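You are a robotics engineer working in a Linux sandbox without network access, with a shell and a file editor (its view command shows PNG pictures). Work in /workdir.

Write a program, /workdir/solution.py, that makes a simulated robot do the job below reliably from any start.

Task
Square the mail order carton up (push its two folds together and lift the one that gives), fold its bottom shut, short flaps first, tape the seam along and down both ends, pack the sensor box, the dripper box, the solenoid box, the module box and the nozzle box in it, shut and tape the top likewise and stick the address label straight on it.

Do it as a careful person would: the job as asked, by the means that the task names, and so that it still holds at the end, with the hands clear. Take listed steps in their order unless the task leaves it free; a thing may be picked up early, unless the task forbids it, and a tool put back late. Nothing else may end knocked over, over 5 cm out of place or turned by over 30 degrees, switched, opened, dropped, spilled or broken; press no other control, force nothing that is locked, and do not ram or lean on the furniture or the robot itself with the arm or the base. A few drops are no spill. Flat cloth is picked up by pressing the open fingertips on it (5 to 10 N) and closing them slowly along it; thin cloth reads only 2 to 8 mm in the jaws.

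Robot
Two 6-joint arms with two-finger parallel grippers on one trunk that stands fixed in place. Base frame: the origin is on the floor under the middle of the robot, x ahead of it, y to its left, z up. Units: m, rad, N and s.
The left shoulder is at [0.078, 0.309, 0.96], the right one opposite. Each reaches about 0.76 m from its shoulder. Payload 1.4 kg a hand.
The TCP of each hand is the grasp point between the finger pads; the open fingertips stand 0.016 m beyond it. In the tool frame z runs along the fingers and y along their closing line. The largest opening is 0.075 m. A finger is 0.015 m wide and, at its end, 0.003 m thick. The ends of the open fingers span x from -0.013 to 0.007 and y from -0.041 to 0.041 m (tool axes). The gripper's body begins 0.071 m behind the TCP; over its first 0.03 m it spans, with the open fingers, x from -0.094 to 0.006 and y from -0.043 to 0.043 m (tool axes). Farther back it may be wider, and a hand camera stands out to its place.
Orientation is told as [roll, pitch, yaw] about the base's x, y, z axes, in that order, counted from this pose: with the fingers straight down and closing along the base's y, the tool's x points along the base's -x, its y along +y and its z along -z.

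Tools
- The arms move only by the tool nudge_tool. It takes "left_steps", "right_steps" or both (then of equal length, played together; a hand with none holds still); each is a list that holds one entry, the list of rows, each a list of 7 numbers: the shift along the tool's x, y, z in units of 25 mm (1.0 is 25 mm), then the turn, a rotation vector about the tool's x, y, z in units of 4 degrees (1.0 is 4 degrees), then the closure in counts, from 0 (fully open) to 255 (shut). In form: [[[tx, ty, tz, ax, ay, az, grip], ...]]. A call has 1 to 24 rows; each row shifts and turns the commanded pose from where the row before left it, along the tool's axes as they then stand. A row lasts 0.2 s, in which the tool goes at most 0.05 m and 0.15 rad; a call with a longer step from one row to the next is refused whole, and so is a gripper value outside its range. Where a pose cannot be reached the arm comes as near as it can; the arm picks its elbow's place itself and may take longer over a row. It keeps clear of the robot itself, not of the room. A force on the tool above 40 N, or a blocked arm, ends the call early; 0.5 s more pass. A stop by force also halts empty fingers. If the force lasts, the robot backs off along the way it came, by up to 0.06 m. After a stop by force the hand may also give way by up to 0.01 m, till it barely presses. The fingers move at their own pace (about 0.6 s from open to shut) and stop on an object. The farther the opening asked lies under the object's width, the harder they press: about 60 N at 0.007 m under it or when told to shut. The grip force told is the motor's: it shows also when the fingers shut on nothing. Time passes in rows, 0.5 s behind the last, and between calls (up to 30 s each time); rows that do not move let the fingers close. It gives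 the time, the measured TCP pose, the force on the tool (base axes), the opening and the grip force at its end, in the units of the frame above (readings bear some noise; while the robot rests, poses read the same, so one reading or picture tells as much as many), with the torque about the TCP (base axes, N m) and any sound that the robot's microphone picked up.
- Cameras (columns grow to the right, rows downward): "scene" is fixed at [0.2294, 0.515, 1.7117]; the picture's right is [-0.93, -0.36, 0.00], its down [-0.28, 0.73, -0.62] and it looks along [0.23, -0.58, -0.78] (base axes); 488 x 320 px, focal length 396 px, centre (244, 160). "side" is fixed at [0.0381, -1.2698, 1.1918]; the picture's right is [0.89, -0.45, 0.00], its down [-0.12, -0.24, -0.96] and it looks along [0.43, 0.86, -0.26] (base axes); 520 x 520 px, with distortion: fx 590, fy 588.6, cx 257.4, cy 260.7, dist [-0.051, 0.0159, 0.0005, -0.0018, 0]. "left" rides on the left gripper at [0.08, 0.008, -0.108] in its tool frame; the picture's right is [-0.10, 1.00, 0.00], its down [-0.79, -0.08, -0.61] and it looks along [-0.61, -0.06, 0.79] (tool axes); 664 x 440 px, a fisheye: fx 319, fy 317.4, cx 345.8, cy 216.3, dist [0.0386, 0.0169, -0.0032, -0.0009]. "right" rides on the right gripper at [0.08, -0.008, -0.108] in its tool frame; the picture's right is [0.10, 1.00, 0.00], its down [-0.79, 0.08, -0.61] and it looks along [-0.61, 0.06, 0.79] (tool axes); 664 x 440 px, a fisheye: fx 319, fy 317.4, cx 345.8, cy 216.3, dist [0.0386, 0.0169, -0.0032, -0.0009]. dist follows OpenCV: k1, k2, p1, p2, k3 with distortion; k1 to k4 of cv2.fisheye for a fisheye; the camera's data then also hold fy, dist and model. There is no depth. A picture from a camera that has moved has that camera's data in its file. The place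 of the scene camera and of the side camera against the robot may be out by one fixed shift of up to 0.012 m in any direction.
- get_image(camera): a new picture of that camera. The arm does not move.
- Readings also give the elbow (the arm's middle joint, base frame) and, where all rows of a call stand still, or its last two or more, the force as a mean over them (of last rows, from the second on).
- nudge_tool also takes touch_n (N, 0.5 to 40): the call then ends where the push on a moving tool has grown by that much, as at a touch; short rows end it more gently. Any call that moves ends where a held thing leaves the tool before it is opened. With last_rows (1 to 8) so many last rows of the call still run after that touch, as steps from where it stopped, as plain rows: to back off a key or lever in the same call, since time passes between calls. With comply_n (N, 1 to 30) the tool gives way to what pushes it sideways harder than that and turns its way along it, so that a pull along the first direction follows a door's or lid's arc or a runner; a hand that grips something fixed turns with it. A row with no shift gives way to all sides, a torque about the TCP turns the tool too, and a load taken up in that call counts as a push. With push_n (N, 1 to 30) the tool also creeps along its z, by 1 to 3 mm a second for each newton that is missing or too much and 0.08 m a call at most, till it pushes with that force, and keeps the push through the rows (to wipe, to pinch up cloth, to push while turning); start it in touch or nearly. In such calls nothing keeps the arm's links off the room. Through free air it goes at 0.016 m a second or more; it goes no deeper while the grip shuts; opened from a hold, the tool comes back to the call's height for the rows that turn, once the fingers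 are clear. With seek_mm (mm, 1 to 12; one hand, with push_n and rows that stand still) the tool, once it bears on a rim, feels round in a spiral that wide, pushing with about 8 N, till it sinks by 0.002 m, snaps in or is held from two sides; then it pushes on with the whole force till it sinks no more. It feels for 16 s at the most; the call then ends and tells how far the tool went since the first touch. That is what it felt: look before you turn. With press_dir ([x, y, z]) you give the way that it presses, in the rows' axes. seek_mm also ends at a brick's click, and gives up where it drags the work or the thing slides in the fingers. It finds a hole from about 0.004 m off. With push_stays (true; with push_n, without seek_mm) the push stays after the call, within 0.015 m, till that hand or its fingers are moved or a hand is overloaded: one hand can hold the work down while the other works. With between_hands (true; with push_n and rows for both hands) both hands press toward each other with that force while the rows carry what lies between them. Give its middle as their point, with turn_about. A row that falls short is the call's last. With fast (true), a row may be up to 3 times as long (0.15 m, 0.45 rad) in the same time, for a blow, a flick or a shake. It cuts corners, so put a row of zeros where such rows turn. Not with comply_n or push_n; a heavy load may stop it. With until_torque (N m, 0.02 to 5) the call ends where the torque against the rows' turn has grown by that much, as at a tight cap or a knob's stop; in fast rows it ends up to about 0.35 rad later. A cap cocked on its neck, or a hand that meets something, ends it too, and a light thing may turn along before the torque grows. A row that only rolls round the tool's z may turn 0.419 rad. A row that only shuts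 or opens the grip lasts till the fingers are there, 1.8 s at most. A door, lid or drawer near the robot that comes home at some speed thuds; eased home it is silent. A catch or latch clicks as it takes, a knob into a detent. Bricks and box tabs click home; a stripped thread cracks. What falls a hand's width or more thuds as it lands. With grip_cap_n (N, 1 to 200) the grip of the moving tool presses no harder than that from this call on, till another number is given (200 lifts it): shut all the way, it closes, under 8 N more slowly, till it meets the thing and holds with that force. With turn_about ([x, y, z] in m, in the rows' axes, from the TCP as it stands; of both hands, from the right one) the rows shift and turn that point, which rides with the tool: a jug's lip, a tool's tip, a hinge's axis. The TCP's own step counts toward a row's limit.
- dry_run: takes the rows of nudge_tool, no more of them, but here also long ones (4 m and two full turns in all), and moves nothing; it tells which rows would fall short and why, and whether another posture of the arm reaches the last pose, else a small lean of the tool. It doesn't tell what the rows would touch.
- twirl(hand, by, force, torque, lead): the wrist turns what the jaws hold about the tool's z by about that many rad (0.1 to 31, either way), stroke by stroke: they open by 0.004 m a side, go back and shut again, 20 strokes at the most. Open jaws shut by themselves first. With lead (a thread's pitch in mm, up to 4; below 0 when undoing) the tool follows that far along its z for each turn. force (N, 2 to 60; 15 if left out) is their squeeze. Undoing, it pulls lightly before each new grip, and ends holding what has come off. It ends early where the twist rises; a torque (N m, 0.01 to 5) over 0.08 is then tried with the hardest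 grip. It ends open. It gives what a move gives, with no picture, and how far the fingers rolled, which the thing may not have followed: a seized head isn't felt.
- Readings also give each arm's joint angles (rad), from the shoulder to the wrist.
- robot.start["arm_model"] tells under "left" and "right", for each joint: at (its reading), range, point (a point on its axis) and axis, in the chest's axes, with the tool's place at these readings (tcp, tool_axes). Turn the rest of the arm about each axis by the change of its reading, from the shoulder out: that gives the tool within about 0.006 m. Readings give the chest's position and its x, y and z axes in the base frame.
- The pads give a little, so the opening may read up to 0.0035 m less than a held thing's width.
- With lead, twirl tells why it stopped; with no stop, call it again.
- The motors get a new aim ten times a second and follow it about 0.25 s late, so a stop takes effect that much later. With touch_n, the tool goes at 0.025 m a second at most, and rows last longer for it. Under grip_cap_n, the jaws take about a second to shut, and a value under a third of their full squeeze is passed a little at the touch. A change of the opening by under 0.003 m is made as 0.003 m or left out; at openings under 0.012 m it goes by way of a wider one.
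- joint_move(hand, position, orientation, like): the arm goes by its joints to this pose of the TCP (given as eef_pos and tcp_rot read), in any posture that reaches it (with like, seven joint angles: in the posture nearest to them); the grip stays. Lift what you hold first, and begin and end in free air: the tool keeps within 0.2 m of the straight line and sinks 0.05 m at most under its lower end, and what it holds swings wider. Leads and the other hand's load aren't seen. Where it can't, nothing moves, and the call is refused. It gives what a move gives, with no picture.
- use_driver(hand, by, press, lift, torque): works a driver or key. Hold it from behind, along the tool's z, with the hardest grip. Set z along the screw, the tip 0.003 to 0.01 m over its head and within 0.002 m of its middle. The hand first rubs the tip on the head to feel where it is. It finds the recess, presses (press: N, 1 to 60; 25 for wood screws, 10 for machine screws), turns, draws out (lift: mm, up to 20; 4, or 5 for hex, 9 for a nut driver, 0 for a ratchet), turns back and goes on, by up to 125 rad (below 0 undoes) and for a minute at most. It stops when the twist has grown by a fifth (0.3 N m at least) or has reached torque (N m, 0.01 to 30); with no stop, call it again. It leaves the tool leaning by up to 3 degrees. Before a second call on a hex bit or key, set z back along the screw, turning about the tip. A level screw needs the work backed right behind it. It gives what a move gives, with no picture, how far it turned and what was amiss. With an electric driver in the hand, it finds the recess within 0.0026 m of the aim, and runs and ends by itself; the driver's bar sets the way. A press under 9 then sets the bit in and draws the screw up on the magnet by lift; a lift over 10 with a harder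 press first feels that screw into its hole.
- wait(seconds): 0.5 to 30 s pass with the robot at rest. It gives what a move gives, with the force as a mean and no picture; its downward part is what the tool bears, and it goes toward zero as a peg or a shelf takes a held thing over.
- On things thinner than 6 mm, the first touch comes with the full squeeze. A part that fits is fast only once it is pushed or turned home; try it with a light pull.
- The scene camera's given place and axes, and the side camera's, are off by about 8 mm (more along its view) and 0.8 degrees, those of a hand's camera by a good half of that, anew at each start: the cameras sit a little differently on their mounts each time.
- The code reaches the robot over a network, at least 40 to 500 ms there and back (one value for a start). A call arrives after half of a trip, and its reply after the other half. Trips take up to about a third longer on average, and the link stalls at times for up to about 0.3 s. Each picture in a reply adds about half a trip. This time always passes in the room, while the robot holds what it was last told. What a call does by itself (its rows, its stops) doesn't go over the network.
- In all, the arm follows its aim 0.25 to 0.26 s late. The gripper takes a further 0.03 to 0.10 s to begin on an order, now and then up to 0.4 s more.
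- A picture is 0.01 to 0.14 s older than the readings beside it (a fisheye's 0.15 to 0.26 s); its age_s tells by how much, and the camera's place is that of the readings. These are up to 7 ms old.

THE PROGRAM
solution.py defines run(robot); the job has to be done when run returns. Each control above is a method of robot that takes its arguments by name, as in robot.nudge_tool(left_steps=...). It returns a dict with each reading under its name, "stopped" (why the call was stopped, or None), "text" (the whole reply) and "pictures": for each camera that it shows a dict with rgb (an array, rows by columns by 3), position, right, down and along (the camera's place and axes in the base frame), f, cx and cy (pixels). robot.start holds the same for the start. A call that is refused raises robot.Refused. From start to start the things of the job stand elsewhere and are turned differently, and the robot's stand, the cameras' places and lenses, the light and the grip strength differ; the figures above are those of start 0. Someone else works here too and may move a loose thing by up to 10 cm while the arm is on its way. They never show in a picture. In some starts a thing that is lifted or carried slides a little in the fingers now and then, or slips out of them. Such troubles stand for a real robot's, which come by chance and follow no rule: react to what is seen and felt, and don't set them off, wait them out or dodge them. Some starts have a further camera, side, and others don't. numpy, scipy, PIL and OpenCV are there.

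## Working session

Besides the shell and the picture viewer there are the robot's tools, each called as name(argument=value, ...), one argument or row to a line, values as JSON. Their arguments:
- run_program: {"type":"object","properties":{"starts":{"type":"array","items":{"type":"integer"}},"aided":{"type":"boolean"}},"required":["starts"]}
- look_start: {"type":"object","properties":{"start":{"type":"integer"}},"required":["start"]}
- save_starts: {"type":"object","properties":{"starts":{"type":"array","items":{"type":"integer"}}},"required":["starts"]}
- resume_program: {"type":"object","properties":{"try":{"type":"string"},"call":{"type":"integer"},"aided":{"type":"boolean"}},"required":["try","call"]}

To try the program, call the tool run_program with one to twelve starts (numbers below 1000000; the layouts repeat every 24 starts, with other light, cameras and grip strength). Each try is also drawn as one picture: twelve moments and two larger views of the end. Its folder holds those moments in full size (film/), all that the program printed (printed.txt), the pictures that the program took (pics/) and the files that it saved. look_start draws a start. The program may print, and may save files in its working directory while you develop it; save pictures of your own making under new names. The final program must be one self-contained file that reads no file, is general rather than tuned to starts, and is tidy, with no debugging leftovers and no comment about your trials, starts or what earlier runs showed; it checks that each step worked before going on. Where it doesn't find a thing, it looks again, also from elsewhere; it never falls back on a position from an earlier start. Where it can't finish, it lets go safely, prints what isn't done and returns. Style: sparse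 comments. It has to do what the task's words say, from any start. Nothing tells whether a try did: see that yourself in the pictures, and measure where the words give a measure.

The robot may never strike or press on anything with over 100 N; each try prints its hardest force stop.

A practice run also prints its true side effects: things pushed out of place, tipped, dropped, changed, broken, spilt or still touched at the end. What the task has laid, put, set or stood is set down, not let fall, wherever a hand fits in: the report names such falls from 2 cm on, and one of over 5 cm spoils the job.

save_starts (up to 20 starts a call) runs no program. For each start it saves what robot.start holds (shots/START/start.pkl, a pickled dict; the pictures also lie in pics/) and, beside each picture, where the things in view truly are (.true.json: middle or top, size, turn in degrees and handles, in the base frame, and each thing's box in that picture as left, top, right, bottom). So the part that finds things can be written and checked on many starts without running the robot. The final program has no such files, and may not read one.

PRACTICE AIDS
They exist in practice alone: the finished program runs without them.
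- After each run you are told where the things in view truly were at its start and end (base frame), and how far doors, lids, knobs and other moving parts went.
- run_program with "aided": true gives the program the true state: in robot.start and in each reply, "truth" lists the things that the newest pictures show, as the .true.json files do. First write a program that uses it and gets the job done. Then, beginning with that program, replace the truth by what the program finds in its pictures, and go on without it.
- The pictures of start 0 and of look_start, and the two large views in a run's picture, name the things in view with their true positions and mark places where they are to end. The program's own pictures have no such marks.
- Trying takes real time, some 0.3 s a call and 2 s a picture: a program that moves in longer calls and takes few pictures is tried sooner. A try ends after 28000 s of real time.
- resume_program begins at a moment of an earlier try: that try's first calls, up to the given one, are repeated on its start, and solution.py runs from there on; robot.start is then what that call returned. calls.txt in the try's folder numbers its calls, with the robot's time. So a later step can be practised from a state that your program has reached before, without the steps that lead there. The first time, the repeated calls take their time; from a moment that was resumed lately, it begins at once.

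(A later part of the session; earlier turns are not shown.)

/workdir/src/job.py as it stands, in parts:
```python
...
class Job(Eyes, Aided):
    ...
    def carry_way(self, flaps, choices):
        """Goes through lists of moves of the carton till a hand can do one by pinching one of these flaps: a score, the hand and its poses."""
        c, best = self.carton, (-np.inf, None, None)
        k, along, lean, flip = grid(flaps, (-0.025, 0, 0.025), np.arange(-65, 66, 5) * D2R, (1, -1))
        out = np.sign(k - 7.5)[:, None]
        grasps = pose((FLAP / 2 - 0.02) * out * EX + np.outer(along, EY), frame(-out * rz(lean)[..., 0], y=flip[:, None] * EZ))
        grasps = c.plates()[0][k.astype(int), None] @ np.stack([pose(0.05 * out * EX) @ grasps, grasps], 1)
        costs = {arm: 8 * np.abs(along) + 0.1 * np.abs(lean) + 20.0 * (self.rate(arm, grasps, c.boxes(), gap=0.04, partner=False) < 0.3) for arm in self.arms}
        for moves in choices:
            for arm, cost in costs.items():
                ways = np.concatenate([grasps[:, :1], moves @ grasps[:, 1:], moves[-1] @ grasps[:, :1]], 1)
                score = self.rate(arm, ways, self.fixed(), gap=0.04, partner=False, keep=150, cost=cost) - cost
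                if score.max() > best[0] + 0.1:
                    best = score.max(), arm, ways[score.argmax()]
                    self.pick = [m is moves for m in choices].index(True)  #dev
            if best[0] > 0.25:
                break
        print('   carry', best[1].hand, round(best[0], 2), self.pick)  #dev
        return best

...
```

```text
truly, at the start (base frame, m): mail order carton middle [0.402, -0.117, 0.742], turned -75.0 degrees; sensor box middle [0.495, 0.292, 0.76], turned -174.0 degrees; mail order carton inside top [0.359, -0.129, 0.828], turned -75.0 degrees; dripper box middle [0.507, 0.105, 0.757], turned -145.0 degrees; solenoid box middle [0.408, 0.159, 0.76], turned -130.0 degrees; module box middle [0.315, 0.149, 0.756], turned 112.0 degrees; nozzle box middle [0.379, 0.294, 0.755], turned -18.0 degrees; address label middle [0.611, 0.147, 0.815], turned -79.0 degrees; mail order carton left bottom flap middle [0.306, -0.107, 0.749], turned to 0.0 degrees (shut 90.0, open 0.0); mail order carton left wall middle [0.393, -0.083, 0.749], turned to 2.0 degrees (shut 90.0, open 0.0); mail order carton front bottom flap middle [0.312, -0.142, 0.742], turned to 0.0 degrees (shut 90.0, open 0.0); mail order carton left top flap middle [0.48, -0.059, 0.749], turned to 0.0 degrees (shut 90.0, open 0.0); mail order carton front top flap middle [0.493, -0.092, 0.742], turned to 0.0 degrees (shut 90.0, open 0.0); mail order carton back bottom flap middle [0.357, -0.306, 0.752], turned to 0.0 degrees (shut 90.0, open 0.0); mail order carton back wall middle [0.447, -0.281, 0.752], turned to 178.0 degrees (shut 90.0, open 0.0); mail order carton right bottom flap middle [0.37, -0.338, 0.745], turned to -0.0 degrees (shut 90.0, open 0.0)
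truly, at the end (base frame, m): mail order carton middle [0.39, -0.154, 0.876], turned -55.0 degrees; sensor box middle [0.495, 0.292, 0.76], turned -174.0 degrees; mail order carton inside top [0.461, -0.105, 0.921], turned -55.0 degrees; dripper box middle [0.556, 0.443, 0.757], turned -135.0 degrees; solenoid box middle [0.434, 0.446, 0.76], turned 173.0 degrees; module box middle [0.315, 0.149, 0.756], turned 112.0 degrees; nozzle box middle [0.379, 0.294, 0.755], turned -18.0 degrees; address label middle [0.611, 0.147, 0.815], turned -79.0 degrees; mail order carton front bottom flap middle [0.391, -0.153, 0.97], turned to 1.2 degrees (shut 90.0, open 0.0); red tape gun middle [0.511, -0.475, 0.769], turned 12.0 degrees; mail order carton right bottom flap middle [0.538, -0.218, 0.966], turned to -0.5 degrees (shut 90.0, open 0.0); mail order carton right wall middle [0.538, -0.217, 0.876], turned to 80.4 degrees (shut 90.0, open 0.0); mail order carton front top flap middle [0.39, -0.154, 0.783], turned to -0.5 degrees (shut 90.0, open 0.0); mail order carton right top flap middle [0.537, -0.217, 0.787], turned to 0.1 degrees (shut 90.0, open 0.0)
truly, parts that move: mail order carton left bottom flap turns from 90 (shut) to 0 (open) degrees: 0 at the start, -1 to 4.3 on the way, -0.2 at the end; mail order carton left wall turns from 90 (shut) to 0 (open) degrees: 2 at the start, 2 to 95.7 on the way, 80.4 at the end; mail order carton front bottom flap turns from 90 (shut) to 0 (open) degrees: 0 at the start, -2.9 to 4.2 on the way, 1.2 at the end; mail order carton left top flap turns from 90 (shut) to 0 (open) degrees: 0 at the start, 0 to 0.5 on the way, 0.5 at the end; mail order carton front top flap turns from 90 (shut) to 0 (open) degrees: 0 at the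 start, -4 to 1.3 on the way, -0.5 at the end; mail order carton back bottom flap turns from 90 (shut) to 0 (open) degrees: 0 at the start, -3.5 to 0.7 on the way, 0.7 at the end; mail order carton back wall turns from 90 (shut) to 0 (open) degrees: 178 at the start, 45 to 178 on the way, 99.6 at the end; mail order carton right bottom flap turns from 90 (shut) to 0 (open) degrees: -0 at the start, -1.1 to 4.9 on the way, -0.5 at the end

start 10: the program ran to its end; ended at 1215 s after 540 calls; force stops 1, the hardest at 46 N; side effects: none; picture: runs/085_start10/film.png
truly, at the start (base frame, m): mail order carton middle [0.526, -0.219, 0.742], turned -82.0 degrees; sensor box middle [0.499, 0.104, 0.76], turned 153.0 degrees; mail order carton inside top [0.481, -0.225, 0.828], turned -82.0 degrees; dripper box middle [0.456, -0.008, 0.757], turned -29.0 degrees; solenoid box middle [0.35, 0.16, 0.76], turned -77.0 degrees; module box middle [0.475, 0.235, 0.756], turned -54.0 degrees; nozzle box middle [0.35, 0.066, 0.755], turned -151.0 degrees; address label middle [0.614, 0.084, 0.815], turned -100.0 degrees; mail order carton left bottom flap middle [0.431, -0.197, 0.749], turned to 0.0 degrees (shut 90.0, open 0.0); mail order carton front bottom flap middle [0.433, -0.233, 0.742], turned to 0.0 degrees (shut 90.0, open 0.0); mail order carton left wall middle [0.52, -0.184, 0.749], turned to 2.0 degrees (shut 90.0, open 0.0); mail order carton back bottom flap middle [0.457, -0.401, 0.752], turned to 0.0 degrees (shut 90.0, open 0.0); mail order carton right bottom flap middle [0.466, -0.435, 0.745], turned to -0.0 degrees (shut 90.0, open 0.0); mail order carton back wall middle [0.55, -0.387, 0.752], turned to 178.0 degrees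 (shut 90.0, open 0.0); mail order carton left top flap middle [0.609, -0.171, 0.749], turned to 0.0 degrees (shut 90.0, open 0.0); mail order carton front top flap middle [0.618, -0.205, 0.742], turned to 0.0 degrees (shut 90.0, open 0.0)
truly, at the end (base frame, m): mail order carton middle [0.363, -0.059, 0.876], turned -79.0 degrees; sensor box middle [0.432, 0.178, 0.76], turned 154.0 degrees; mail order carton inside top [0.448, -0.042, 0.921], turned -79.0 degrees; dripper box middle [0.551, 0.351, 0.757], turned 7.0 degrees; solenoid box middle [0.423, 0.35, 0.76], turned 37.0 degrees; module box middle [0.475, 0.235, 0.756], turned -54.0 degrees; nozzle box middle [0.29, 0.344, 0.755], turned -140.0 degrees; address label middle [0.636, 0.09, 0.816], turned -91.0 degrees; mail order carton left bottom flap middle [0.423, 0.084, 0.966], turned to -1.3 degrees (shut 90.0, open 0.0); mail order carton left wall middle [0.424, 0.084, 0.876], turned to 94.3 degrees (shut 90.0, open 0.0); mail order carton left top flap middle [0.425, 0.083, 0.786], turned to 1.2 degrees (shut 90.0, open 0.0)
truly, parts that move: mail order carton left bottom flap turns from 90 (shut) to 0 (open) degrees: 0 at the start, -14.8 to 2.9 on the way, -1.3 at the end; mail order carton front bottom flap turns from 90 (shut) to 0 (open) degrees: 0 at the start, -6.9 to 0.4 on the way, -1.4 at the end; mail order carton left wall turns from 90 (shut) to 0 (open) degrees: 2 at the start, 2 to 135 on the way, 94.3 at the end; mail order carton back bottom flap turns from 90 (shut) to 0 (open) degrees: 0 at the start, -3.8 to 47.7 on the way, 25.8 at the end; mail order carton right bottom flap turns from 90 (shut) to 0 (open) degrees: -0 at the start, -0.4 to 17.1 on the way, 1.9 at the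 end; mail order carton back wall turns from 90 (shut) to 0 (open) degrees: 178 at the start, 45 to 178 on the way, 85.7 at the end; mail order carton left top flap turns from 90 (shut) to 0 (open) degrees: 0 at the start, -0.3 to 1.2 on the way, 1.2 at the end; mail order carton front top flap turns from 90 (shut) to 0 (open) degrees: 0 at the start, -28 to 1.4 on the way, -10.1 at the end

start 11: the program ran to its end; ended at 1079 s after 420 calls; force stops 0; side effects: none; picture: runs/085_start11/film.png
truly, at the start (base frame, m): mail order carton middle [0.459, -0.104, 0.742], turned -93.0 degrees; sensor box middle [0.457, 0.218, 0.76], turned 141.0 degrees; mail order carton inside top [0.415, -0.102, 0.828], turned -93.0 degrees; dripper box middle [0.479, 0.103, 0.757], turned -106.0 degrees; solenoid box middle [0.421, 0.32, 0.76], turned -122.0 degrees; module box middle [0.375, 0.075, 0.756], turned 104.0 degrees; nozzle box middle [0.56, 0.21, 0.755], turned -112.0 degrees; address label middle [0.671, 0.084, 0.815], turned -81.0 degrees; mail order carton front bottom flap middle [0.366, -0.1, 0.742], turned to 0.0 degrees (shut 90.0, open 0.0); mail order carton left bottom flap middle [0.371, -0.065, 0.749], turned to 0.0 degrees (shut 90.0, open 0.0); mail order carton back bottom flap middle [0.358, -0.27, 0.752], turned to 0.0 degrees (shut 90.0, open 0.0); mail order carton left wall middle [0.461, -0.069, 0.749], turned to 2.0 degrees (shut 90.0, open 0.0); mail order carton right bottom flap middle [0.36, -0.305, 0.745], turned to -0.0 degrees (shut 90.0, open 0.0); mail order carton back wall middle [0.452, -0.274, 0.752], turned to 178.0 degrees (shut 90.0, open 0.0); mail order carton right wall middle [0.45, -0.309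, 0.745], turned to 2.0 degrees (shut 90.0, open 0.0); mail order carton left top flap middle [0.551, -0.073, 0.749], turned to 0.0 degrees (shut 90.0, open 0.0)
truly, at the end (base frame, m): mail order carton middle [0.374, -0.174, 0.876], turned -63.0 degrees; sensor box middle [0.457, 0.218, 0.76], turned 141.0 degrees; mail order carton inside top [0.451, -0.134, 0.921], turned -63.0 degrees; dripper box middle [0.352, 0.443, 0.757], turned 179.0 degrees; solenoid box middle [0.421, 0.32, 0.76], turned -122.0 degrees; module box middle [0.479, 0.444, 0.756], turned 172.0 degrees; nozzle box middle [0.56, 0.21, 0.755], turned -112.0 degrees; address label middle [0.671, 0.084, 0.815], turned -81.0 degrees; mail order carton front bottom flap middle [0.383, -0.169, 0.969], turned to 13.7 degrees (shut 90.0, open 0.0); mail order carton right bottom flap middle [0.512, -0.247, 0.96], turned to 31.9 degrees (shut 90.0, open 0.0); mail order carton right wall middle [0.516, -0.27, 0.876], turned to 70.5 degrees (shut 90.0, open 0.0); mail order carton right top flap middle [0.516, -0.271, 0.787], turned to -1.2 degrees (shut 90.0, open 0.0); mail order carton front top flap middle [0.375, -0.174, 0.783], turned to 0.9 degrees (shut 90.0, open 0.0); red tape gun middle [0.568, -0.499, 0.769], turned -12.0 degrees; mail order carton back bottom flap middle [0.556, -0.144, 0.969], turned to -15.2 degrees (shut 90.0, open 0.0); mail order carton back wall middle [0.546, -0.149, 0.876], turned to 109.5 degrees (shut 90.0, open 0.0)
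truly, parts that move: mail order carton front bottom flap turns from 90 (shut) to 0 (open) degrees: 0 at the start, -1.4 to 32.8 on the way, 13.7 at the end; mail order carton left bottom flap turns from 90 (shut) to 0 (open) degrees: 0 at the start, -17.4 to 2.2 on the way, -6.4 at the end; mail order carton back bottom flap turns from 90 (shut) to 0 (open) degrees: 0 at the start, -31.1 to 0.4 on the way, -15.2 at the end; mail order carton left wall turns from 90 (shut) to 0 (open) degrees: 2 at the start, 2 to 135 on the way, 70.5 at the end; mail order carton right bottom flap turns from 90 (shut) to 0 (open) degrees: -0 at the start, -0 to 57.5 on the way, 31.9 at the end; mail order carton back wall turns from 90 (shut) to 0 (open) degrees: 178 at the start, 45 to 178 on the way, 109.5 at the end; mail order carton right wall turns from 90 (shut) to 0 (open) degrees: 2 at the start, 2 to 135 on the way, 70.5 at the end; mail order carton left top flap turns from 90 (shut) to 0 (open) degrees: 0 at the start, 0 to 0 on the way, 0 at the end

start 12: the program ran to its end; ended at 1170 s after 466 calls; force stops 0; side effects: none; picture: runs/085_start12/film.png
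truly, at the start (base frame, m): mail order carton middle [0.473, -0.06, 0.742], turned -77.0 degrees; sensor box middle [0.603, 0.275, 0.76], turned 82.0 degrees; mail order carton inside top [0.43, -0.071, 0.828], turned -77.0 degrees; dripper box middle [0.364, 0.375, 0.757], turned -4.0 degrees; solenoid box middle [0.399, 0.25, 0.76], turned 49.0 degrees; module box middle [0.4, 0.146, 0.756], turned -112.0 degrees; nozzle box middle [0.315, 0.138, 0.755], turned -149.0 degrees; address label middle [0.643, 0.14, 0.815], turned -84.0 degrees; mail order carton left bottom flap middle [0.378, -0.047, 0.749], turned to 0.0 degrees (shut 90.0, open 0.0); mail order carton front bottom flap middle [0.382, -0.082, 0.742], turned to 0.0 degrees (shut 90.0, open 0.0); mail order carton left wall middle [0.465, -0.026, 0.749], turned to 2.0 degrees (shut 90.0, open 0.0); mail order carton back bottom flap middle [0.421, -0.247, 0.752], turned to 0.0 degrees (shut 90.0, open 0.0); mail order carton left top flap middle [0.553, -0.005, 0.749], turned to 0.0 degrees (shut 90.0, open 0.0); mail order carton right bottom flap middle [0.433, -0.28, 0.745], turned to -0.0 degrees (shut 90.0, open 0.0); mail order carton back wall middle [0.512, -0.226, 0.752], turned to 178.0 degrees (shut 90.0, open 0.0); mail order carton front top flap middle [0.565, -0.039, 0.742], turned to 0.0 degrees (shut 90.0, open 0.0)
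truly, at the end (base frame, m): mail order carton middle [0.369, -0.152, 0.876], turned -62.0 degrees; sensor box middle [0.3, 0.464, 0.76], turned 7.0 degrees; mail order carton inside top [0.446, -0.11, 0.921], turned -62.0 degrees; dripper box middle [0.364, 0.375, 0.757], turned -4.0 degrees; solenoid box middle [0.399, 0.25, 0.76], turned 49.0 degrees; module box middle [0.427, 0.499, 0.756], turned -123.0 degrees; nozzle box middle [0.5, 0.423, 0.755], turned -136.0 degrees; address label middle [0.643, 0.14, 0.815], turned -84.0 degrees
truly, parts that move: mail order carton left bottom flap turns from 90 (shut) to 0 (open) degrees: 0 at the start, -0.1 to 3.7 on the way, 0.7 at the end; mail order carton front bottom flap turns from 90 (shut) to 0 (open) degrees: 0 at the start, -2.4 to 0 on the way, -0 at the end; mail order carton left wall turns from 90 (shut) to 0 (open) degrees: 2 at the start, 2 to 135 on the way, 88.1 at the end; mail order carton back bottom flap turns from 90 (shut) to 0 (open) degrees: 0 at the start, -2.7 to 0.5 on the way, 0.5 at the end; mail order carton left top flap turns from 90 (shut) to 0 (open) degrees: 0 at the start, 0 to 0 on the way, 0 at the end; mail order carton right bottom flap turns from 90 (shut) to 0 (open) degrees: -0 at the start, -0 to 4.3 on the way, 1.4 at the end; mail order carton back wall turns from 90 (shut) to 0 (open) degrees: 178 at the start, 45 to 178 on the way, 91.9 at the end; mail order carton front top flap turns from 90 (shut) to 0 (open) degrees: 0 at the start, 0 to 1.3 on the way, 1.3 at the end

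start 13: the program ran to its end; ended at 1752 s after 667 calls; force stops 1, the hardest at 40 N; side effects: none; picture: runs/085_start13/film.png
truly, at the start (base frame, m): mail order carton middle [0.48, -0.095, 0.742], turned -90.0 degrees; sensor box middle [0.545, 0.253, 0.76], turned 107.0 degrees; mail order carton inside top [0.435, -0.095, 0.828], turned -90.0 degrees; dripper box middle [0.439, 0.09, 0.757], turned -76.0 degrees; solenoid box middle [0.46, 0.197, 0.76], turned 71.0 degrees; module box middle [0.549, 0.071, 0.756], turned -20.0 degrees; nozzle box middle [0.397, 0.309, 0.755], turned -73.0 degrees; address label middle [0.655, 0.145, 0.815], turned -90.0 degrees; mail order carton left bottom flap middle [0.39, -0.06, 0.749], turned to 0.0 degrees (shut 90.0, open 0.0); mail order carton front bottom flap middle [0.386, -0.095, 0.742], turned to 0.0 degrees (shut 90.0, open 0.0); mail order carton back bottom flap middle [0.386, -0.265, 0.752], turned to 0.0 degrees (shut 90.0, open 0.0); mail order carton left wall middle [0.48, -0.06, 0.749], turned to 2.0 degrees (shut 90.0, open 0.0); mail order carton right bottom flap middle [0.39, -0.3, 0.745], turned to -0.0 degrees (shut 90.0, open 0.0); mail order carton back wall middle [0.48, -0.265, 0.752], turned to 178.0 degrees (shut 90.0, open 0.0); label feeder middle [0.681, 0.145, 0.777], turned -90.0 degrees; mail order carton right wall middle [0.48, -0.3, 0.745], turned to 2.0 degrees (shut 90.0, open 0.0)
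truly, at the end (base frame, m): mail order carton middle [0.411, -0.216, 0.876], turned -42.0 degrees; sensor box middle [0.545, 0.253, 0.76], turned 107.0 degrees; mail order carton inside top [0.469, -0.151, 0.921], turned -42.0 degrees; dripper box middle [0.358, 0.448, 0.757], turned 28.0 degrees; solenoid box middle [0.46, 0.197, 0.76], turned 71.0 degrees; module box middle [0.349, 0.195, 0.756], turned -50.0 degrees; nozzle box middle [0.397, 0.309, 0.755], turned -73.0 degrees; address label middle [0.655, 0.145, 0.815], turned -90.0 degrees; mail order carton front bottom flap middle [0.41, -0.217, 0.97], turned to -1.4 degrees (shut 90.0, open 0.0); red tape gun middle [0.512, -0.514, 0.769], turned 10.0 degrees; mail order carton front top flap middle [0.411, -0.216, 0.783], turned to 0.3 degrees (shut 90.0, open 0.0); mail order carton right bottom flap middle [0.555, -0.227, 0.966], turned to -1.4 degrees (shut 90.0, open 0.0); mail order carton right wall middle [0.554, -0.227, 0.876], turned to 95.3 degrees (shut 90.0, open 0.0); mail order carton left bottom flap middle [0.37, -0.064, 0.966], turned to -1.4 degrees (shut 90.0, open 0.0); mail order carton right top flap middle [0.553, -0.227, 0.786], turned to 0.6 degrees (shut 90.0, open 0.0); mail order carton left wall middle [0.371, -0.065, 0.876], turned to 95.3 degrees (shut 90.0, open 0.0)
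truly, parts that move: mail order carton left bottom flap turns from 90 (shut) to 0 (open) degrees: 0 at the start, -1.4 to 4 on the way, -1.4 at the end; mail order carton front bottom flap turns from 90 (shut) to 0 (open) degrees: 0 at the start, -2.6 to 1 on the way, -1.4 at the end; mail order carton back bottom flap turns from 90 (shut) to 0 (open) degrees: 0 at the start, -4.1 to 47.1 on the way, 25 at the end; mail order carton left wall turns from 90 (shut) to 0 (open) degrees: 2 at the start, 2 to 96.3 on the way, 95.3 at the end; mail order carton right bottom flap turns from 90 (shut) to 0 (open) degrees: -0 at the start, -2.6 to 3.8 on the way, -1.4 at the end; mail order carton back wall turns from 90 (shut) to 0 (open) degrees: 178 at the start, 45 to 178 on the way, 84.7 at the end; mail order carton right wall turns from 90 (shut) to 0 (open) degrees: 2 at the start, 2 to 135 on the way, 95.3 at the end; mail order carton left top flap turns from 90 (shut) to 0 (open) degrees: 0 at the start, -0.5 to 0 on the way, -0.5 at the end

start 14: the program ran to its end; ended at 859 s after 370 calls; force stops 0; side effects: none; picture: runs/085_start14/film.png
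truly, at the start (base frame, m): mail order carton middle [0.53, -0.195, 0.742], turned -90.0 degrees; sensor box middle [0.597, -0.019, 0.76], turned 143.0 degrees; mail order carton inside top [0.485, -0.195, 0.828], turned -90.0 degrees; dripper box middle [0.555, 0.136, 0.757], turned 66.0 degrees; solenoid box middle [0.408, 0.181, 0.76], turned 1.0 degrees; module box middle [0.447, 0.038, 0.756], turned 82.0 degrees; nozzle box middle [0.713, 0.147, 0.755], turned 14.0 degrees; address label middle [0.705, 0.045, 0.815], turned -90.0 degrees; mail order carton left bottom flap middle [0.44, -0.16, 0.749], turned to 0.0 degrees (shut 90.0, open 0.0); mail order carton front bottom flap middle [0.436, -0.195, 0.742], turned to 0.0 degrees (shut 90.0, open 0.0); mail order carton left wall middle [0.53, -0.16, 0.749], turned to 2.0 degrees (shut 90.0, open 0.0); mail order carton back bottom flap middle [0.436, -0.365, 0.752], turned to 0.0 degrees (shut 90.0, open 0.0); mail order carton right bottom flap middle [0.44, -0.4, 0.745], turned to -0.0 degrees (shut 90.0, open 0.0); mail order carton back wall middle [0.53, -0.365, 0.752], turned to 178.0 degrees (shut 90.0, open 0.0); mail order carton left top flap middle [0.62, -0.16, 0.749], turned to 0.0 degrees (shut 90.0, open 0.0); mail order carton right wall middle [0.53, -0.4, 0.745], turned to 2.0 degrees (shut 90.0, open 0.0)
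truly, at the end (base frame, m): mail order carton middle [0.382, -0.165, 0.876], turned -62.0 degrees; sensor box middle [0.599, 0.168, 0.76], turned -165.0 degrees; mail order carton inside top [0.458, -0.124, 0.921], turned -62.0 degrees; dripper box middle [0.526, 0.345, 0.757], turned -22.0 degrees; solenoid box middle [0.408, 0.181, 0.76], turned 1.0 degrees; module box middle [0.496, 0.247, 0.756], turned 145.0 degrees; nozzle box middle [0.396, 0.34, 0.755], turned -19.0 degrees; address label middle [0.705, 0.045, 0.815], turned -90.0 degrees
truly, parts that move: mail order carton left bottom flap turns from 90 (shut) to 0 (open) degrees: 0 at the start, 0 to 2.3 on the way, 0.7 at the end; mail order carton front bottom flap turns from 90 (shut) to 0 (open) degrees: 0 at the start, -1.2 to 2 on the way, -0 at the end; mail order carton left wall turns from 90 (shut) to 0 (open) degrees: 2 at the start, 2 to 135 on the way, 88.5 at the end; mail order carton back bottom flap turns from 90 (shut) to 0 (open) degrees: 0 at the start, -1.5 to 1 on the way, -0 at the end; mail order carton right bottom flap turns from 90 (shut) to 0 (open) degrees: -0 at the start, -0 to 3.6 on the way, 0.2 at the end; mail order carton back wall turns from 90 (shut) to 0 (open) degrees: 178 at the start, 45 to 178 on the way, 91.5 at the end; mail order carton left top flap turns from 90 (shut) to 0 (open) degrees: 0 at the start, 0 to 1.3 on the way, 1.3 at the end; mail order carton right wall turns from 90 (shut) to 0 (open) degrees: 2 at the start, 2 to 135 on the way, 88.5 at the end

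start 15: the program ran to its end; ended at 1587 s after 709 calls; force stops 3, the hardest at 40 N; side effects: none; picture: runs/085_start15/film.png
truly, at the start (base frame, m): mail order carton middle [0.48, -0.145, 0.742], turned -90.0 degrees; sensor box middle [0.541, 0.159, 0.76], turned -52.0 degrees; mail order carton inside top [0.435, -0.145, 0.828], turned -90.0 degrees; dripper box middle [0.384, 0.024, 0.757], turned -41.0 degrees; solenoid box middle [0.39, 0.245, 0.76], turned -91.0 degrees; module box middle [0.361, 0.159, 0.756], turned 75.0 degrees; nozzle box middle [0.455, 0.16, 0.755], turned -85.0 degrees; address label middle [0.655, 0.095, 0.815], turned -90.0 degrees; mail order carton left bottom flap middle [0.39, -0.11, 0.749], turned to 0.0 degrees (shut 90.0, open 0.0); mail order carton front bottom flap middle [0.386, -0.145, 0.742], turned to 0.0 degrees (shut 90.0, open 0.0); mail order carton left wall middle [0.48, -0.11, 0.749], turned to 2.0 degrees (shut 90.0, open 0.0); mail order carton back bottom flap middle [0.386, -0.315, 0.752], turned to 0.0 degrees (shut 90.0, open 0.0); mail order carton right bottom flap middle [0.39, -0.35, 0.745], turned to -0.0 degrees (shut 90.0, open 0.0); mail order carton back wall middle [0.48, -0.315, 0.752], turned to 178.0 degrees (shut 90.0, open 0.0); mail order carton left top flap middle [0.57, -0.11, 0.749], turned to 0.0 degrees (shut 90.0, open 0.0); mail order carton right wall middle [0.48, -0.35, 0.745], turned to 2.0 degrees (shut 90.0, open 0.0)
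truly, at the end (base frame, m): mail order carton middle [0.406, -0.163, 0.876], turned -57.0 degrees; sensor box middle [0.541, 0.159, 0.76], turned -52.0 degrees; mail order carton inside top [0.479, -0.116, 0.921], turned -57.0 degrees; dripper box middle [0.553, 0.308, 0.757], turned 1.0 degrees; solenoid box middle [0.39, 0.245, 0.76], turned -91.0 degrees; module box middle [0.501, 0.405, 0.756], turned 13.0 degrees; nozzle box middle [0.368, 0.405, 0.755], turned 44.0 degrees; address label middle [0.655, 0.095, 0.815], turned -90.0 degrees; mail order carton front bottom flap middle [0.406, -0.163, 0.97], turned to -0.2 degrees (shut 90.0, open 0.0); red tape gun middle [0.46, -0.648, 0.769], turned 6.0 degrees; mail order carton right bottom flap middle [0.533, -0.198, 0.959], turned to 35.2 degrees (shut 90.0, open 0.0); mail order carton front top flap middle [0.406, -0.163, 0.783], turned to 0.1 degrees (shut 90.0, open 0.0); mail order carton right wall middle [0.546, -0.219, 0.876], turned to 88.7 degrees (shut 90.0, open 0.0); mail order carton right top flap middle [0.546, -0.219, 0.787], turned to -0.0 degrees (shut 90.0, open 0.0)
truly, parts that move: mail order carton left bottom flap turns from 90 (shut) to 0 (open) degrees: 0 at the start, 0 to 16.8 on the way, 5.9 at the end; mail order carton front bottom flap turns from 90 (shut) to 0 (open) degrees: 0 at the start, -1.3 to 2.4 on the way, -0.2 at the end; mail order carton left wall turns from 90 (shut) to 0 (open) degrees: 2 at the start, 2 to 92.4 on the way, 88.7 at the end; mail order carton back bottom flap turns from 90 (shut) to 0 (open) degrees: 0 at the start, -5.7 to 1 on the way, -1.4 at the end; mail order carton right bottom flap turns from 90 (shut) to 0 (open) degrees: -0 at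 the start, -0 to 59.7 on the way, 35.2 at the end; mail order carton back wall turns from 90 (shut) to 0 (open) degrees: 178 at the start, 45 to 178 on the way, 91.3 at the end; mail order carton left top flap turns from 90 (shut) to 0 (open) degrees: 0 at the start, 0 to 0 on the way, 0 at the end; mail order carton right wall turns from 90 (shut) to 0 (open) degrees: 2 at the start, 2 to 135 on the way, 88.7 at the end

start 16: the program ran to its end; ended at 540 s after 376 calls; force stops 0; side effects: none; picture: runs/085_start16/film.png
truly, at the start (base frame, m): mail order carton middle [0.48, -0.045, 0.742], turned -90.0 degrees; sensor box middle [0.536, 0.272, 0.76], turned -72.0 degrees; mail order carton inside top [0.435, -0.045, 0.828], turned -90.0 degrees; dripper box middle [0.669, 0.073, 0.757], turned -47.0 degrees; solenoid box middle [0.408, 0.206, 0.76], turned -150.0 degrees; module box middle [0.475, 0.117, 0.756], turned 7.0 degrees; nozzle box middle [0.451, 0.353, 0.755], turned 1.0 degrees; address label middle [0.655, 0.195, 0.815], turned -90.0 degrees; mail order carton front bottom flap middle [0.386, -0.045, 0.742], turned to 0.0 degrees (shut 90.0, open 0.0); mail order carton back bottom flap middle [0.386, -0.215, 0.752], turned to 0.0 degrees (shut 90.0, open 0.0); mail order carton left bottom flap middle [0.39, -0.01, 0.749], turned to 0.0 degrees (shut 90.0, open 0.0); mail order carton right bottom flap middle [0.39, -0.25, 0.745], turned to -0.0 degrees (shut 90.0, open 0.0); mail order carton back wall middle [0.48, -0.215, 0.752], turned to 178.0 degrees (shut 90.0, open 0.0); mail order carton left wall middle [0.48, -0.01, 0.749], turned to 2.0 degrees (shut 90.0, open 0.0); mail order carton right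 wall middle [0.48, -0.25, 0.745], turned to 2.0 degrees (shut 90.0, open 0.0); mail order carton front top flap middle [0.574, -0.045, 0.742], turned to 0.0 degrees (shut 90.0, open 0.0)
truly, at the end (base frame, m): mail order carton middle [0.608, -0.23, 0.746], turned -119.0 degrees; sensor box middle [0.536, 0.272, 0.76], turned -72.0 degrees; mail order carton inside top [0.567, -0.212, 0.833], turned -119.0 degrees; dripper box middle [0.347, 0.397, 0.757], turned 48.0 degrees; solenoid box middle [0.424, 0.498, 0.76], turned -122.0 degrees; module box middle [0.551, 0.502, 0.756], turned -6.0 degrees; nozzle box middle [0.451, 0.353, 0.755], turned 1.0 degrees; address label middle [0.655, 0.195, 0.815], turned -90.0 degrees; mail order carton right bottom flap middle [0.43, -0.367, 0.742], turned to 0.5 degrees (shut 90.0, open 0.0); mail order carton back bottom flap middle [0.444, -0.334, 0.75], turned to -0.3 degrees (shut 90.0, open 0.0); red tape gun middle [0.513, -0.474, 0.777], turned 24.0 degrees; mail order carton back wall middle [0.526, -0.38, 0.75], turned to 178.0 degrees (shut 90.0, open 0.0)
truly, parts that move: mail order carton front bottom flap turns from 90 (shut) to 0 (open) degrees: 0 at the start, -0.8 to 1.8 on the way, 0.2 at the end; mail order carton back bottom flap turns from 90 (shut) to 0 (open) degrees: 0 at the start, -1.2 to 0.4 on the way, -0.3 at the end; mail order carton left bottom flap turns from 90 (shut) to 0 (open) degrees: 0 at the start, -1.4 to 1.4 on the way, -0.1 at the end; mail order carton right bottom flap turns from 90 (shut) to 0 (open) degrees: -0 at the start, -0.1 to 1.5 on the way, 0.5 at the end; mail order carton back wall turns from 90 (shut) to 0 (open) degrees: 178 at the start, 170.9 to 178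 on the way, 178 at the end; mail order carton left wall turns from 90 (shut) to 0 (open) degrees: 2 at the start, 2 to 9.1 on the way, 2 at the end; mail order carton right wall turns from 90 (shut) to 0 (open) degrees: 2 at the start, 2 to 9.1 on the way, 2 at the end; mail order carton front top flap turns from 90 (shut) to 0 (open) degrees: 0 at the start, 0 to 0.8 on the way, 0.5 at the end

start 17: the program ran to its end; ended at 1432 s after 587 calls; force stops 0; side effects: none; picture: runs/085_start17/film.png
truly, at the start (base frame, m): mail order carton middle [0.48, -0.195, 0.742], turned -90.0 degrees; sensor box middle [0.565, 0.118, 0.76], turned -178.0 degrees; mail order carton inside top [0.435, -0.195, 0.828], turned -90.0 degrees; dripper box middle [0.408, 0.2, 0.757], turned -5.0 degrees; solenoid box middle [0.455, 0.027, 0.76], turned 90.0 degrees; module box middle [0.361, 0.03, 0.756], turned -30.0 degrees; nozzle box middle [0.344, 0.11, 0.755], turned 38.0 degrees; address label middle [0.655, 0.045, 0.815], turned -90.0 degrees; mail order carton left bottom flap middle [0.39, -0.16, 0.749], turned to 0.0 degrees (shut 90.0, open 0.0); mail order carton front bottom flap middle [0.386, -0.195, 0.742], turned to 0.0 degrees (shut 90.0, open 0.0); mail order carton left wall middle [0.48, -0.16, 0.749], turned to 2.0 degrees (shut 90.0, open 0.0); mail order carton back bottom flap middle [0.386, -0.365, 0.752], turned to 0.0 degrees (shut 90.0, open 0.0); mail order carton right bottom flap middle [0.39, -0.4, 0.745], turned to -0.0 degrees (shut 90.0, open 0.0); mail order carton left top flap middle [0.57, -0.16, 0.749], turned to 0.0 degrees (shut 90.0, open 0.0); mail order carton back wall middle [0.48, -0.365, 0.752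], turned to 178.0 degrees (shut 90.0, open 0.0); mail order carton front top flap middle [0.574, -0.195, 0.742], turned to 0.0 degrees (shut 90.0, open 0.0)
truly, at the end (base frame, m): mail order carton middle [0.397, -0.164, 0.876], turned -61.0 degrees; sensor box middle [0.352, 0.348, 0.76], turned -141.0 degrees; mail order carton inside top [0.472, -0.121, 0.921], turned -61.0 degrees; dripper box middle [0.408, 0.2, 0.757], turned -5.0 degrees; solenoid box middle [0.617, 0.322, 0.76], turned -177.0 degrees; module box middle [0.528, 0.248, 0.756], turned -6.0 degrees; nozzle box middle [0.497, 0.348, 0.755], turned 7.0 degrees; address label middle [0.655, 0.045, 0.815], turned -90.0 degrees; red tape gun middle [0.515, -0.614, 0.769], turned 10.0 degrees; mail order carton front bottom flap middle [0.396, -0.164, 0.97], turned to -1.5 degrees (shut 90.0, open 0.0); mail order carton right wall middle [0.534, -0.23, 0.876], turned to 87.8 degrees (shut 90.0, open 0.0); mail order carton right bottom flap middle [0.514, -0.192, 0.923], turned to 90.4 degrees (shut 90.0, open 0.0); mail order carton front top flap middle [0.397, -0.164, 0.783], turned to 0.3 degrees (shut 90.0, open 0.0)
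truly, parts that move: mail order carton left bottom flap turns from 90 (shut) to 0 (open) degrees: 0 at the start, -6.3 to 161.6 on the way, 97.9 at the end; mail order carton front bottom flap turns from 90 (shut) to 0 (open) degrees: 0 at the start, -2.9 to 0 on the way, -1.5 at the end; mail order carton left wall turns from 90 (shut) to 0 (open) degrees: 2 at the start, 2 to 93.7 on the way, 87.8 at the end; mail order carton back bottom flap turns from 90 (shut) to 0 (open) degrees: 0 at the start, -5.7 to 0.5 on the way, -1.5 at the end; mail order carton right bottom flap turns from 90 (shut) to 0 (open) degrees: -0 at the start, -2.1 to 150 on the way, 90.4 at the end; mail order carton left top flap turns from 90 (shut) to 0 (open) degrees: 0 at the start, 0 to 0 on the way, 0 at the end; mail order carton back wall turns from 90 (shut) to 0 (open) degrees: 178 at the start, 45 to 178 on the way, 92.2 at the end; mail order carton front top flap turns from 90 (shut) to 0 (open) degrees: 0 at the start, 0 to 2.9 on the way, 0.3 at the end
```

```bash
cd /workdir && for s in 1 3 4 7 10 11 12 13 14 15 16 17; do echo "S$s: $(grep -h "^Couldn\|^Gave" runs/085_start$s/log.txt | cut -c1-90 | sort | uniq -c | sort -rn | head -5 | sed 's/^ *//; s/Couldn.t //' | tr '\n' '|')"; done; awk '/stand the carton/{f=1} f' runs/085_start14/log.txt | cut -c1-200 | head -24
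```

```text
S1: 7 push the flat carton into reach: the left arm has no posture for pushing the flat|1 Gave up trying to push the flat carton into reach|
S3: 9 look things over: the carton isn't found|1 Gave up trying to look things over|1 stand the carton up: the carton isn't found|1 slide the carton to close the bottom: the carton isn't found|1 put the tape gun back: the gun isn't where it was|
S4: 4 look things over: the solenoid isn't found|1 Gave up trying to look things over|1 make room: a move was stopped|
S7: 5 look things over: the carton isn't found|1 Gave up trying to look things over|1 stand the carton up: the carton isn't found|1 slide the carton to close the bottom: the carton isn't found|1 bend a short bottom flap: the carton isn't found|
S10: 6 look things over: the carton isn't found|2 bend a long bottom flap: no hand can bend a flap|1 Gave up trying to look things over|1 slide the carton to close the bottom: the carton isn't where it was|1 make room: the sensor isn't where it was|
S11: 4 look things over: the carton isn't found|1 Gave up trying to look things over|1 bend a long bottom flap: the carton isn't found|
S12: 8 look things over: the carton isn't found|1 Gave up trying to look things over|1 stand the carton up: the carton isn't found|1 put the tape gun back: a move was stopped|
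S13: 7 look things over: the carton isn't found|4 bend a long bottom flap: no hand can bend a flap|1 Gave up trying to look things over|1 stand the carton up: the carton isn't found|1 slide the carton to close the bottom: the carton isn't found|
S14: 4 look things over: the carton isn't found|1 Gave up trying to look things over|1 stand the carton up: the carton isn't found|
S15: 9 look things over: the carton isn't found|3 push the flat carton into reach: a move was stopped|1 Gave up trying to look things over|1 stand the carton up: the carton isn't found|1 slide the carton to close the bottom: the carton isn't where it was|
S16: 7 square the carton up: the left arm has no posture for holding the lower layer|1 Gave up trying to square the carton up|
S17: 6 look things over: the carton isn't found|1 Gave up trying to look things over|1 stand the carton up: the carton isn't found|1 fold the short bottom flaps: the carton isn't found|
[239 428s] == stand the carton up
   carry left 0.47 0
  [244] confirm lies 0.576 -0.175 yaw -8 sh 91 fl [ 0  0 -1  1] [ 0  0 -1  0] | share 0.91 err 1 mm 0.1 deg sh 0 [0 0 1 0]
  [256] see up0 0.461 -0.124 yaw -61 sh 88 fl [0 0 0 1] [0 0 0 1] | share 0.42 err 10 mm 3.5 deg sh 1 [18 -7 80  2] BAD
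  [261] see up0 0.461 -0.124 yaw -61 sh 88 fl [0 0 0 1] [1 0 0 1] | share 0.41 err 11 mm 3.5 deg sh 2 [ 14 101  82   0] BAD
  [266] see up0 0.461 -0.124 yaw -61 sh 88 fl [0 0 0 1] [1 0 0 1] | share 0.42 err 1 mm 3.4 deg sh 1 [ 3  0 77 -4] BAD
  [271] see up0 0.461 -0.124 yaw -61 sh 88 fl [0 0 0 1] [1 0 0 1] | share 0.37 err 3 mm 3.5 deg sh 2 [ 9 85 77 -1] BAD
Couldn't stand the carton up: the carton isn't found
[271 516s] == look things over
  [276] see up0 0.461 -0.124 yaw -61 sh 88 fl [0 0 0 1] [0 0 0 1] | share 0.39 err 9 mm 4.8 deg sh 1 [ 6 87 78  3] BAD
  [281] see up0 0.461 -0.124 yaw -61 sh 88 fl [0 0 0 1] [1 0 0 1] | share 0.44 err 10 mm 3.5 deg sh 1 [17 -8 80  0] BAD
  [286] see up0 0.461 -0.124 yaw -61 sh 88 fl [0 0 0 1] [1 0 0 1] | share 0.50 err 3 mm 3.6 deg sh 1 [ 10  -1 -17  -3] BAD
  [291] see up0 0.461 -0.124 yaw -61 sh 88 fl [0 0 0 1] [1 0 0 1] | share 0.44 err 10 mm 3.6 deg sh 3 [17 94 -9  1] BAD
Couldn't look things over: the carton isn't found
[291 595s] == look things over
  [296] see up0 0.461 -0.124 yaw -61 sh 88 fl [0 0 0 1] [0 0 0 1] | share 0.42 err 12 mm 4.4 deg sh 1 [13  2 79  3] BAD
  [301] see up0 0.461 -0.124 yaw -61 sh 88 fl [0 0 0 1] [1 0 0 1] | share 0.41 err 5 mm 3.7 deg sh 3 [19 -1 79 -1] BAD
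  [306] see up0 0.461 -0.124 yaw -61 sh 88 fl [0 0 0 1] [1 0 0 1] | share 0.32 err 3 mm 3.8 deg sh 2 [ 4  0 77 15] BAD
  [311] see up0 0.461 -0.124 yaw -61 sh 88 fl [0 0 0 1] [1 0 0 1] | share 0.33 err 3 mm 3.5 deg sh 2 [-1  6 77 15] BAD
Couldn't look things over: the carton isn't found
[311 658s] == look things over
  [316] see up0 0.461 -0.124 yaw -61 sh 88 fl [0 0 0 1] [0 0 0 1] | share 0.37 err 8 mm 4.9 deg sh 1 [ 7 87 78  3] BAD
  [321] see up0 0.461 -0.124 yaw -61 sh 88 fl [0 0 0 1] [0 0 0 1] | share 0.36 err 9 mm 5.5 deg sh 0 [  4  85  -5 140] BAD
  [326] see up0 0.461 -0.124 yaw -61 sh 88 fl [0 0 0 1] [1 0 0 1] | share 0.48 err 4 mm 4.2 deg sh 2 [-5 84 -9 -1] BAD
```

```bash
cd /workdir && sed -i 's/ways = np.concatenate(\[grasps\[:, :1\], moves @ grasps/ways = np.concatenate([grasps, moves @ grasps/' src/job.py && for s in 3 7 10 11 12 13 14 15 17; do echo "S$s"; awk '/push the flat|square the carton/{f=1} /stand the carton/{exit} f' runs/085_start$s/log.txt | grep "^flat\|see \|^Couldn\|^stopped\|tips" | sed 's/fl \[.*| share/s/; s/ err.*//; s/^ *\[[0-9]*\] see lies//; s/  */ /g' | cut -c1-110 | tr '\n' '|'; echo; done
```

```text
S3
flat [ 0.531 -0.253] 0.02 0.02 -8.0| tips [ 0.379 -12.197 -0.53 ]| 0.531 -0.308 yaw -1 sh 2 s 0.97|flat [ 0.532 -0.224] 0.0 0.02 -8.0| tips [-14.041 -0.344 -1.757] [-0.604 -2.125 -1.181]| 0.558 -0.313 yaw -8 sh 2 s 0.96| 0.563 -0.310 yaw -8 sh 12 s 0.97| 0.557 -0.219 yaw -9 sh 91 s 0.87|
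S7
flat [ 0.402 -0.113] -0.08 0.08 -36.0| tips [-7.402 28.94 -2.798]| 0.442 -0.257 yaw 15 sh 2 s 0.98|flat [ 0.419 -0.176] 0.0 0.13 -24.0| tips [-8.795 -6.709 -1.484] [-69.92 -59.373 -4.021]| 0.581 -0.195 yaw -13 sh 2 s 0.84|flat [ 0.602 -0.112] -0.1 0.0 0.0| tips [ 1.808 10.645 -2.219]| 0.554 -0.298 yaw -13 sh 2 s 0.94| 0.565 -0.268 yaw -18 sh 2 s 0.94| 0.570 -0.266 yaw -17 sh 13 s 0.70| 0.600 -0.183 yaw -17 sh 92 s 0.68|
S10
flat [ 0.525 -0.219] 0.0 0.03 -12.0| tips [-18.428 -7.488 -0.365] [ -6.437 -14.466 -0.171]| 0.571 -0.300 yaw -4 sh 2 s 0.93| 0.578 -0.267 yaw -6 sh 2 s 0.94| 0.581 -0.265 yaw -6 sh 13 s 0.94| 0.597 -0.177 yaw -5 sh 92 s 0.73|
S11
flat [ 0.451 -0.098] -0.08 0.09 -16.0| tips [ 6.879 18.878 -0.644]| 0.444 -0.270 yaw -3 sh 2 s 0.91|flat [ 0.451 -0.184] 0.0 0.08 -16.0| tips [-20.497 -4.885 -2.342] [-25.122 -8.768 -3.658]| 0.517 -0.286 yaw -20 sh 2 s 0.97| 0.523 -0.284 yaw -20 sh 13 s 0.97| 0.556 -0.205 yaw -21 sh 92 s 0.81|
S12
flat [ 0.482 -0.062] -0.1 0.05 -24.0| tips [-11.674 43.397 -0.255]| 0.523 -0.235 yaw 9 sh 2 s 0.98|flat [ 0.51 -0.152] 0.0 0.05 -24.0| tips [-3.107 -5.001 0.95 ] [ 2.321 -5.498 -1.714]| 0.580 -0.239 yaw -14 sh 2 s 0.97| 0.585 -0.238 yaw -13 sh 12 s 0.95| 0.612 -0.157 yaw -14 sh 92 s 0.89|
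S13
flat [ 0.475 -0.093] 0.0 0.1 -24.0|stopped: stopped in row 5 (right hand): the force on the tool passed its limit at 40 N (the readings are from |Couldn't push the flat carton into reach: a move was stopped| 0.476 -0.178 yaw 0 sh 2 s 0.97|flat [ 0.476 -0.093] 0.0 0.1 -24.0| tips [-4.389 2.091 -1.746] [-77.885 -41.34 -3.267]| 0.594 -0.177 yaw -34 sh 2 s 0.85|flat [ 0.644 -0.106] -0.08 0.04 20.0| tips [18.574 30.412 0.136]| 0.545 -0.249 yaw -33 sh 2 s 0.98|flat [ 0.592 -0.178] 0.0 0.03 12.0| tips [-3.44 33.405 -3.218] [-53.436 58.291 -4.105]| 0.570 -0.261 yaw -21 sh 2 s 0.95| 0.574 -0.259 yaw -22 sh 13 s 0.90| 0.613 -0.180 yaw -22 sh 92 s 0.82|
S14
flat [ 0.532 -0.193] 0.0 0.03 -12.0| tips [-9.127 -1.085 -1.348] [-2.773 -7.152 -0.642]| 0.565 -0.273 yaw -9 sh 2 s 0.90| 0.568 -0.272 yaw -9 sh 12 s 0.98| 0.576 -0.175 yaw -8 sh 91 s 0.91|
S15
flat [ 0.491 -0.149] 0.0 0.08 -24.0|stopped: stopped in row 5 (right hand): the force on the tool passed its limit at 40 N (the readings are from |Couldn't push the flat carton into reach: a move was stopped| 0.490 -0.234 yaw -0 sh 2 s 0.98|flat [ 0.491 -0.15 ] 0.0 0.08 -24.0|stopped: stopped in row 8 (left hand): the force on the tool passed its limit at 40 N (the readings are from a|Couldn't push the flat carton into reach: a move was stopped| 0.504 -0.239 yaw -8 sh 2 s 0.76|flat [ 0.516 -0.156] 0.0 0.05 -16.0|stopped: stopped in row 5 (right hand): the force on the tool passed its limit at 40 N (the readings are from |Couldn't push the flat carton into reach: a move was stopped| 0.504 -0.239 yaw -8 sh 2 s 0.93|flat [ 0.516 -0.156] 0.0 0.05 -16.0| tips [-1.04 -6.419 0.868] [-38.608 -27.716 -2.01 ]| 0.551 -0.254 yaw -27 sh 2 s 0.79| 0.558 -0.257 yaw -28 sh 12 s 0.92| 0.588 -0.167 yaw -28 sh 91 s 0.82|
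S17
flat [ 0.468 -0.196] -0.02 0.05 -20.0| tips [-0.829 20.212 -1.586]| 0.468 -0.298 yaw 1 sh 2 s 0.98|flat [ 0.467 -0.213] 0.0 0.06 -20.0| tips [-7.807 5.335 0.672] [ 0.008 -8.646 2.904]| 0.528 -0.305 yaw -16 sh 2 s 0.98| 0.534 -0.302 yaw -17 sh 12 s 0.88| 0.569 -0.220 yaw -16 sh 92 s 0.78|
```

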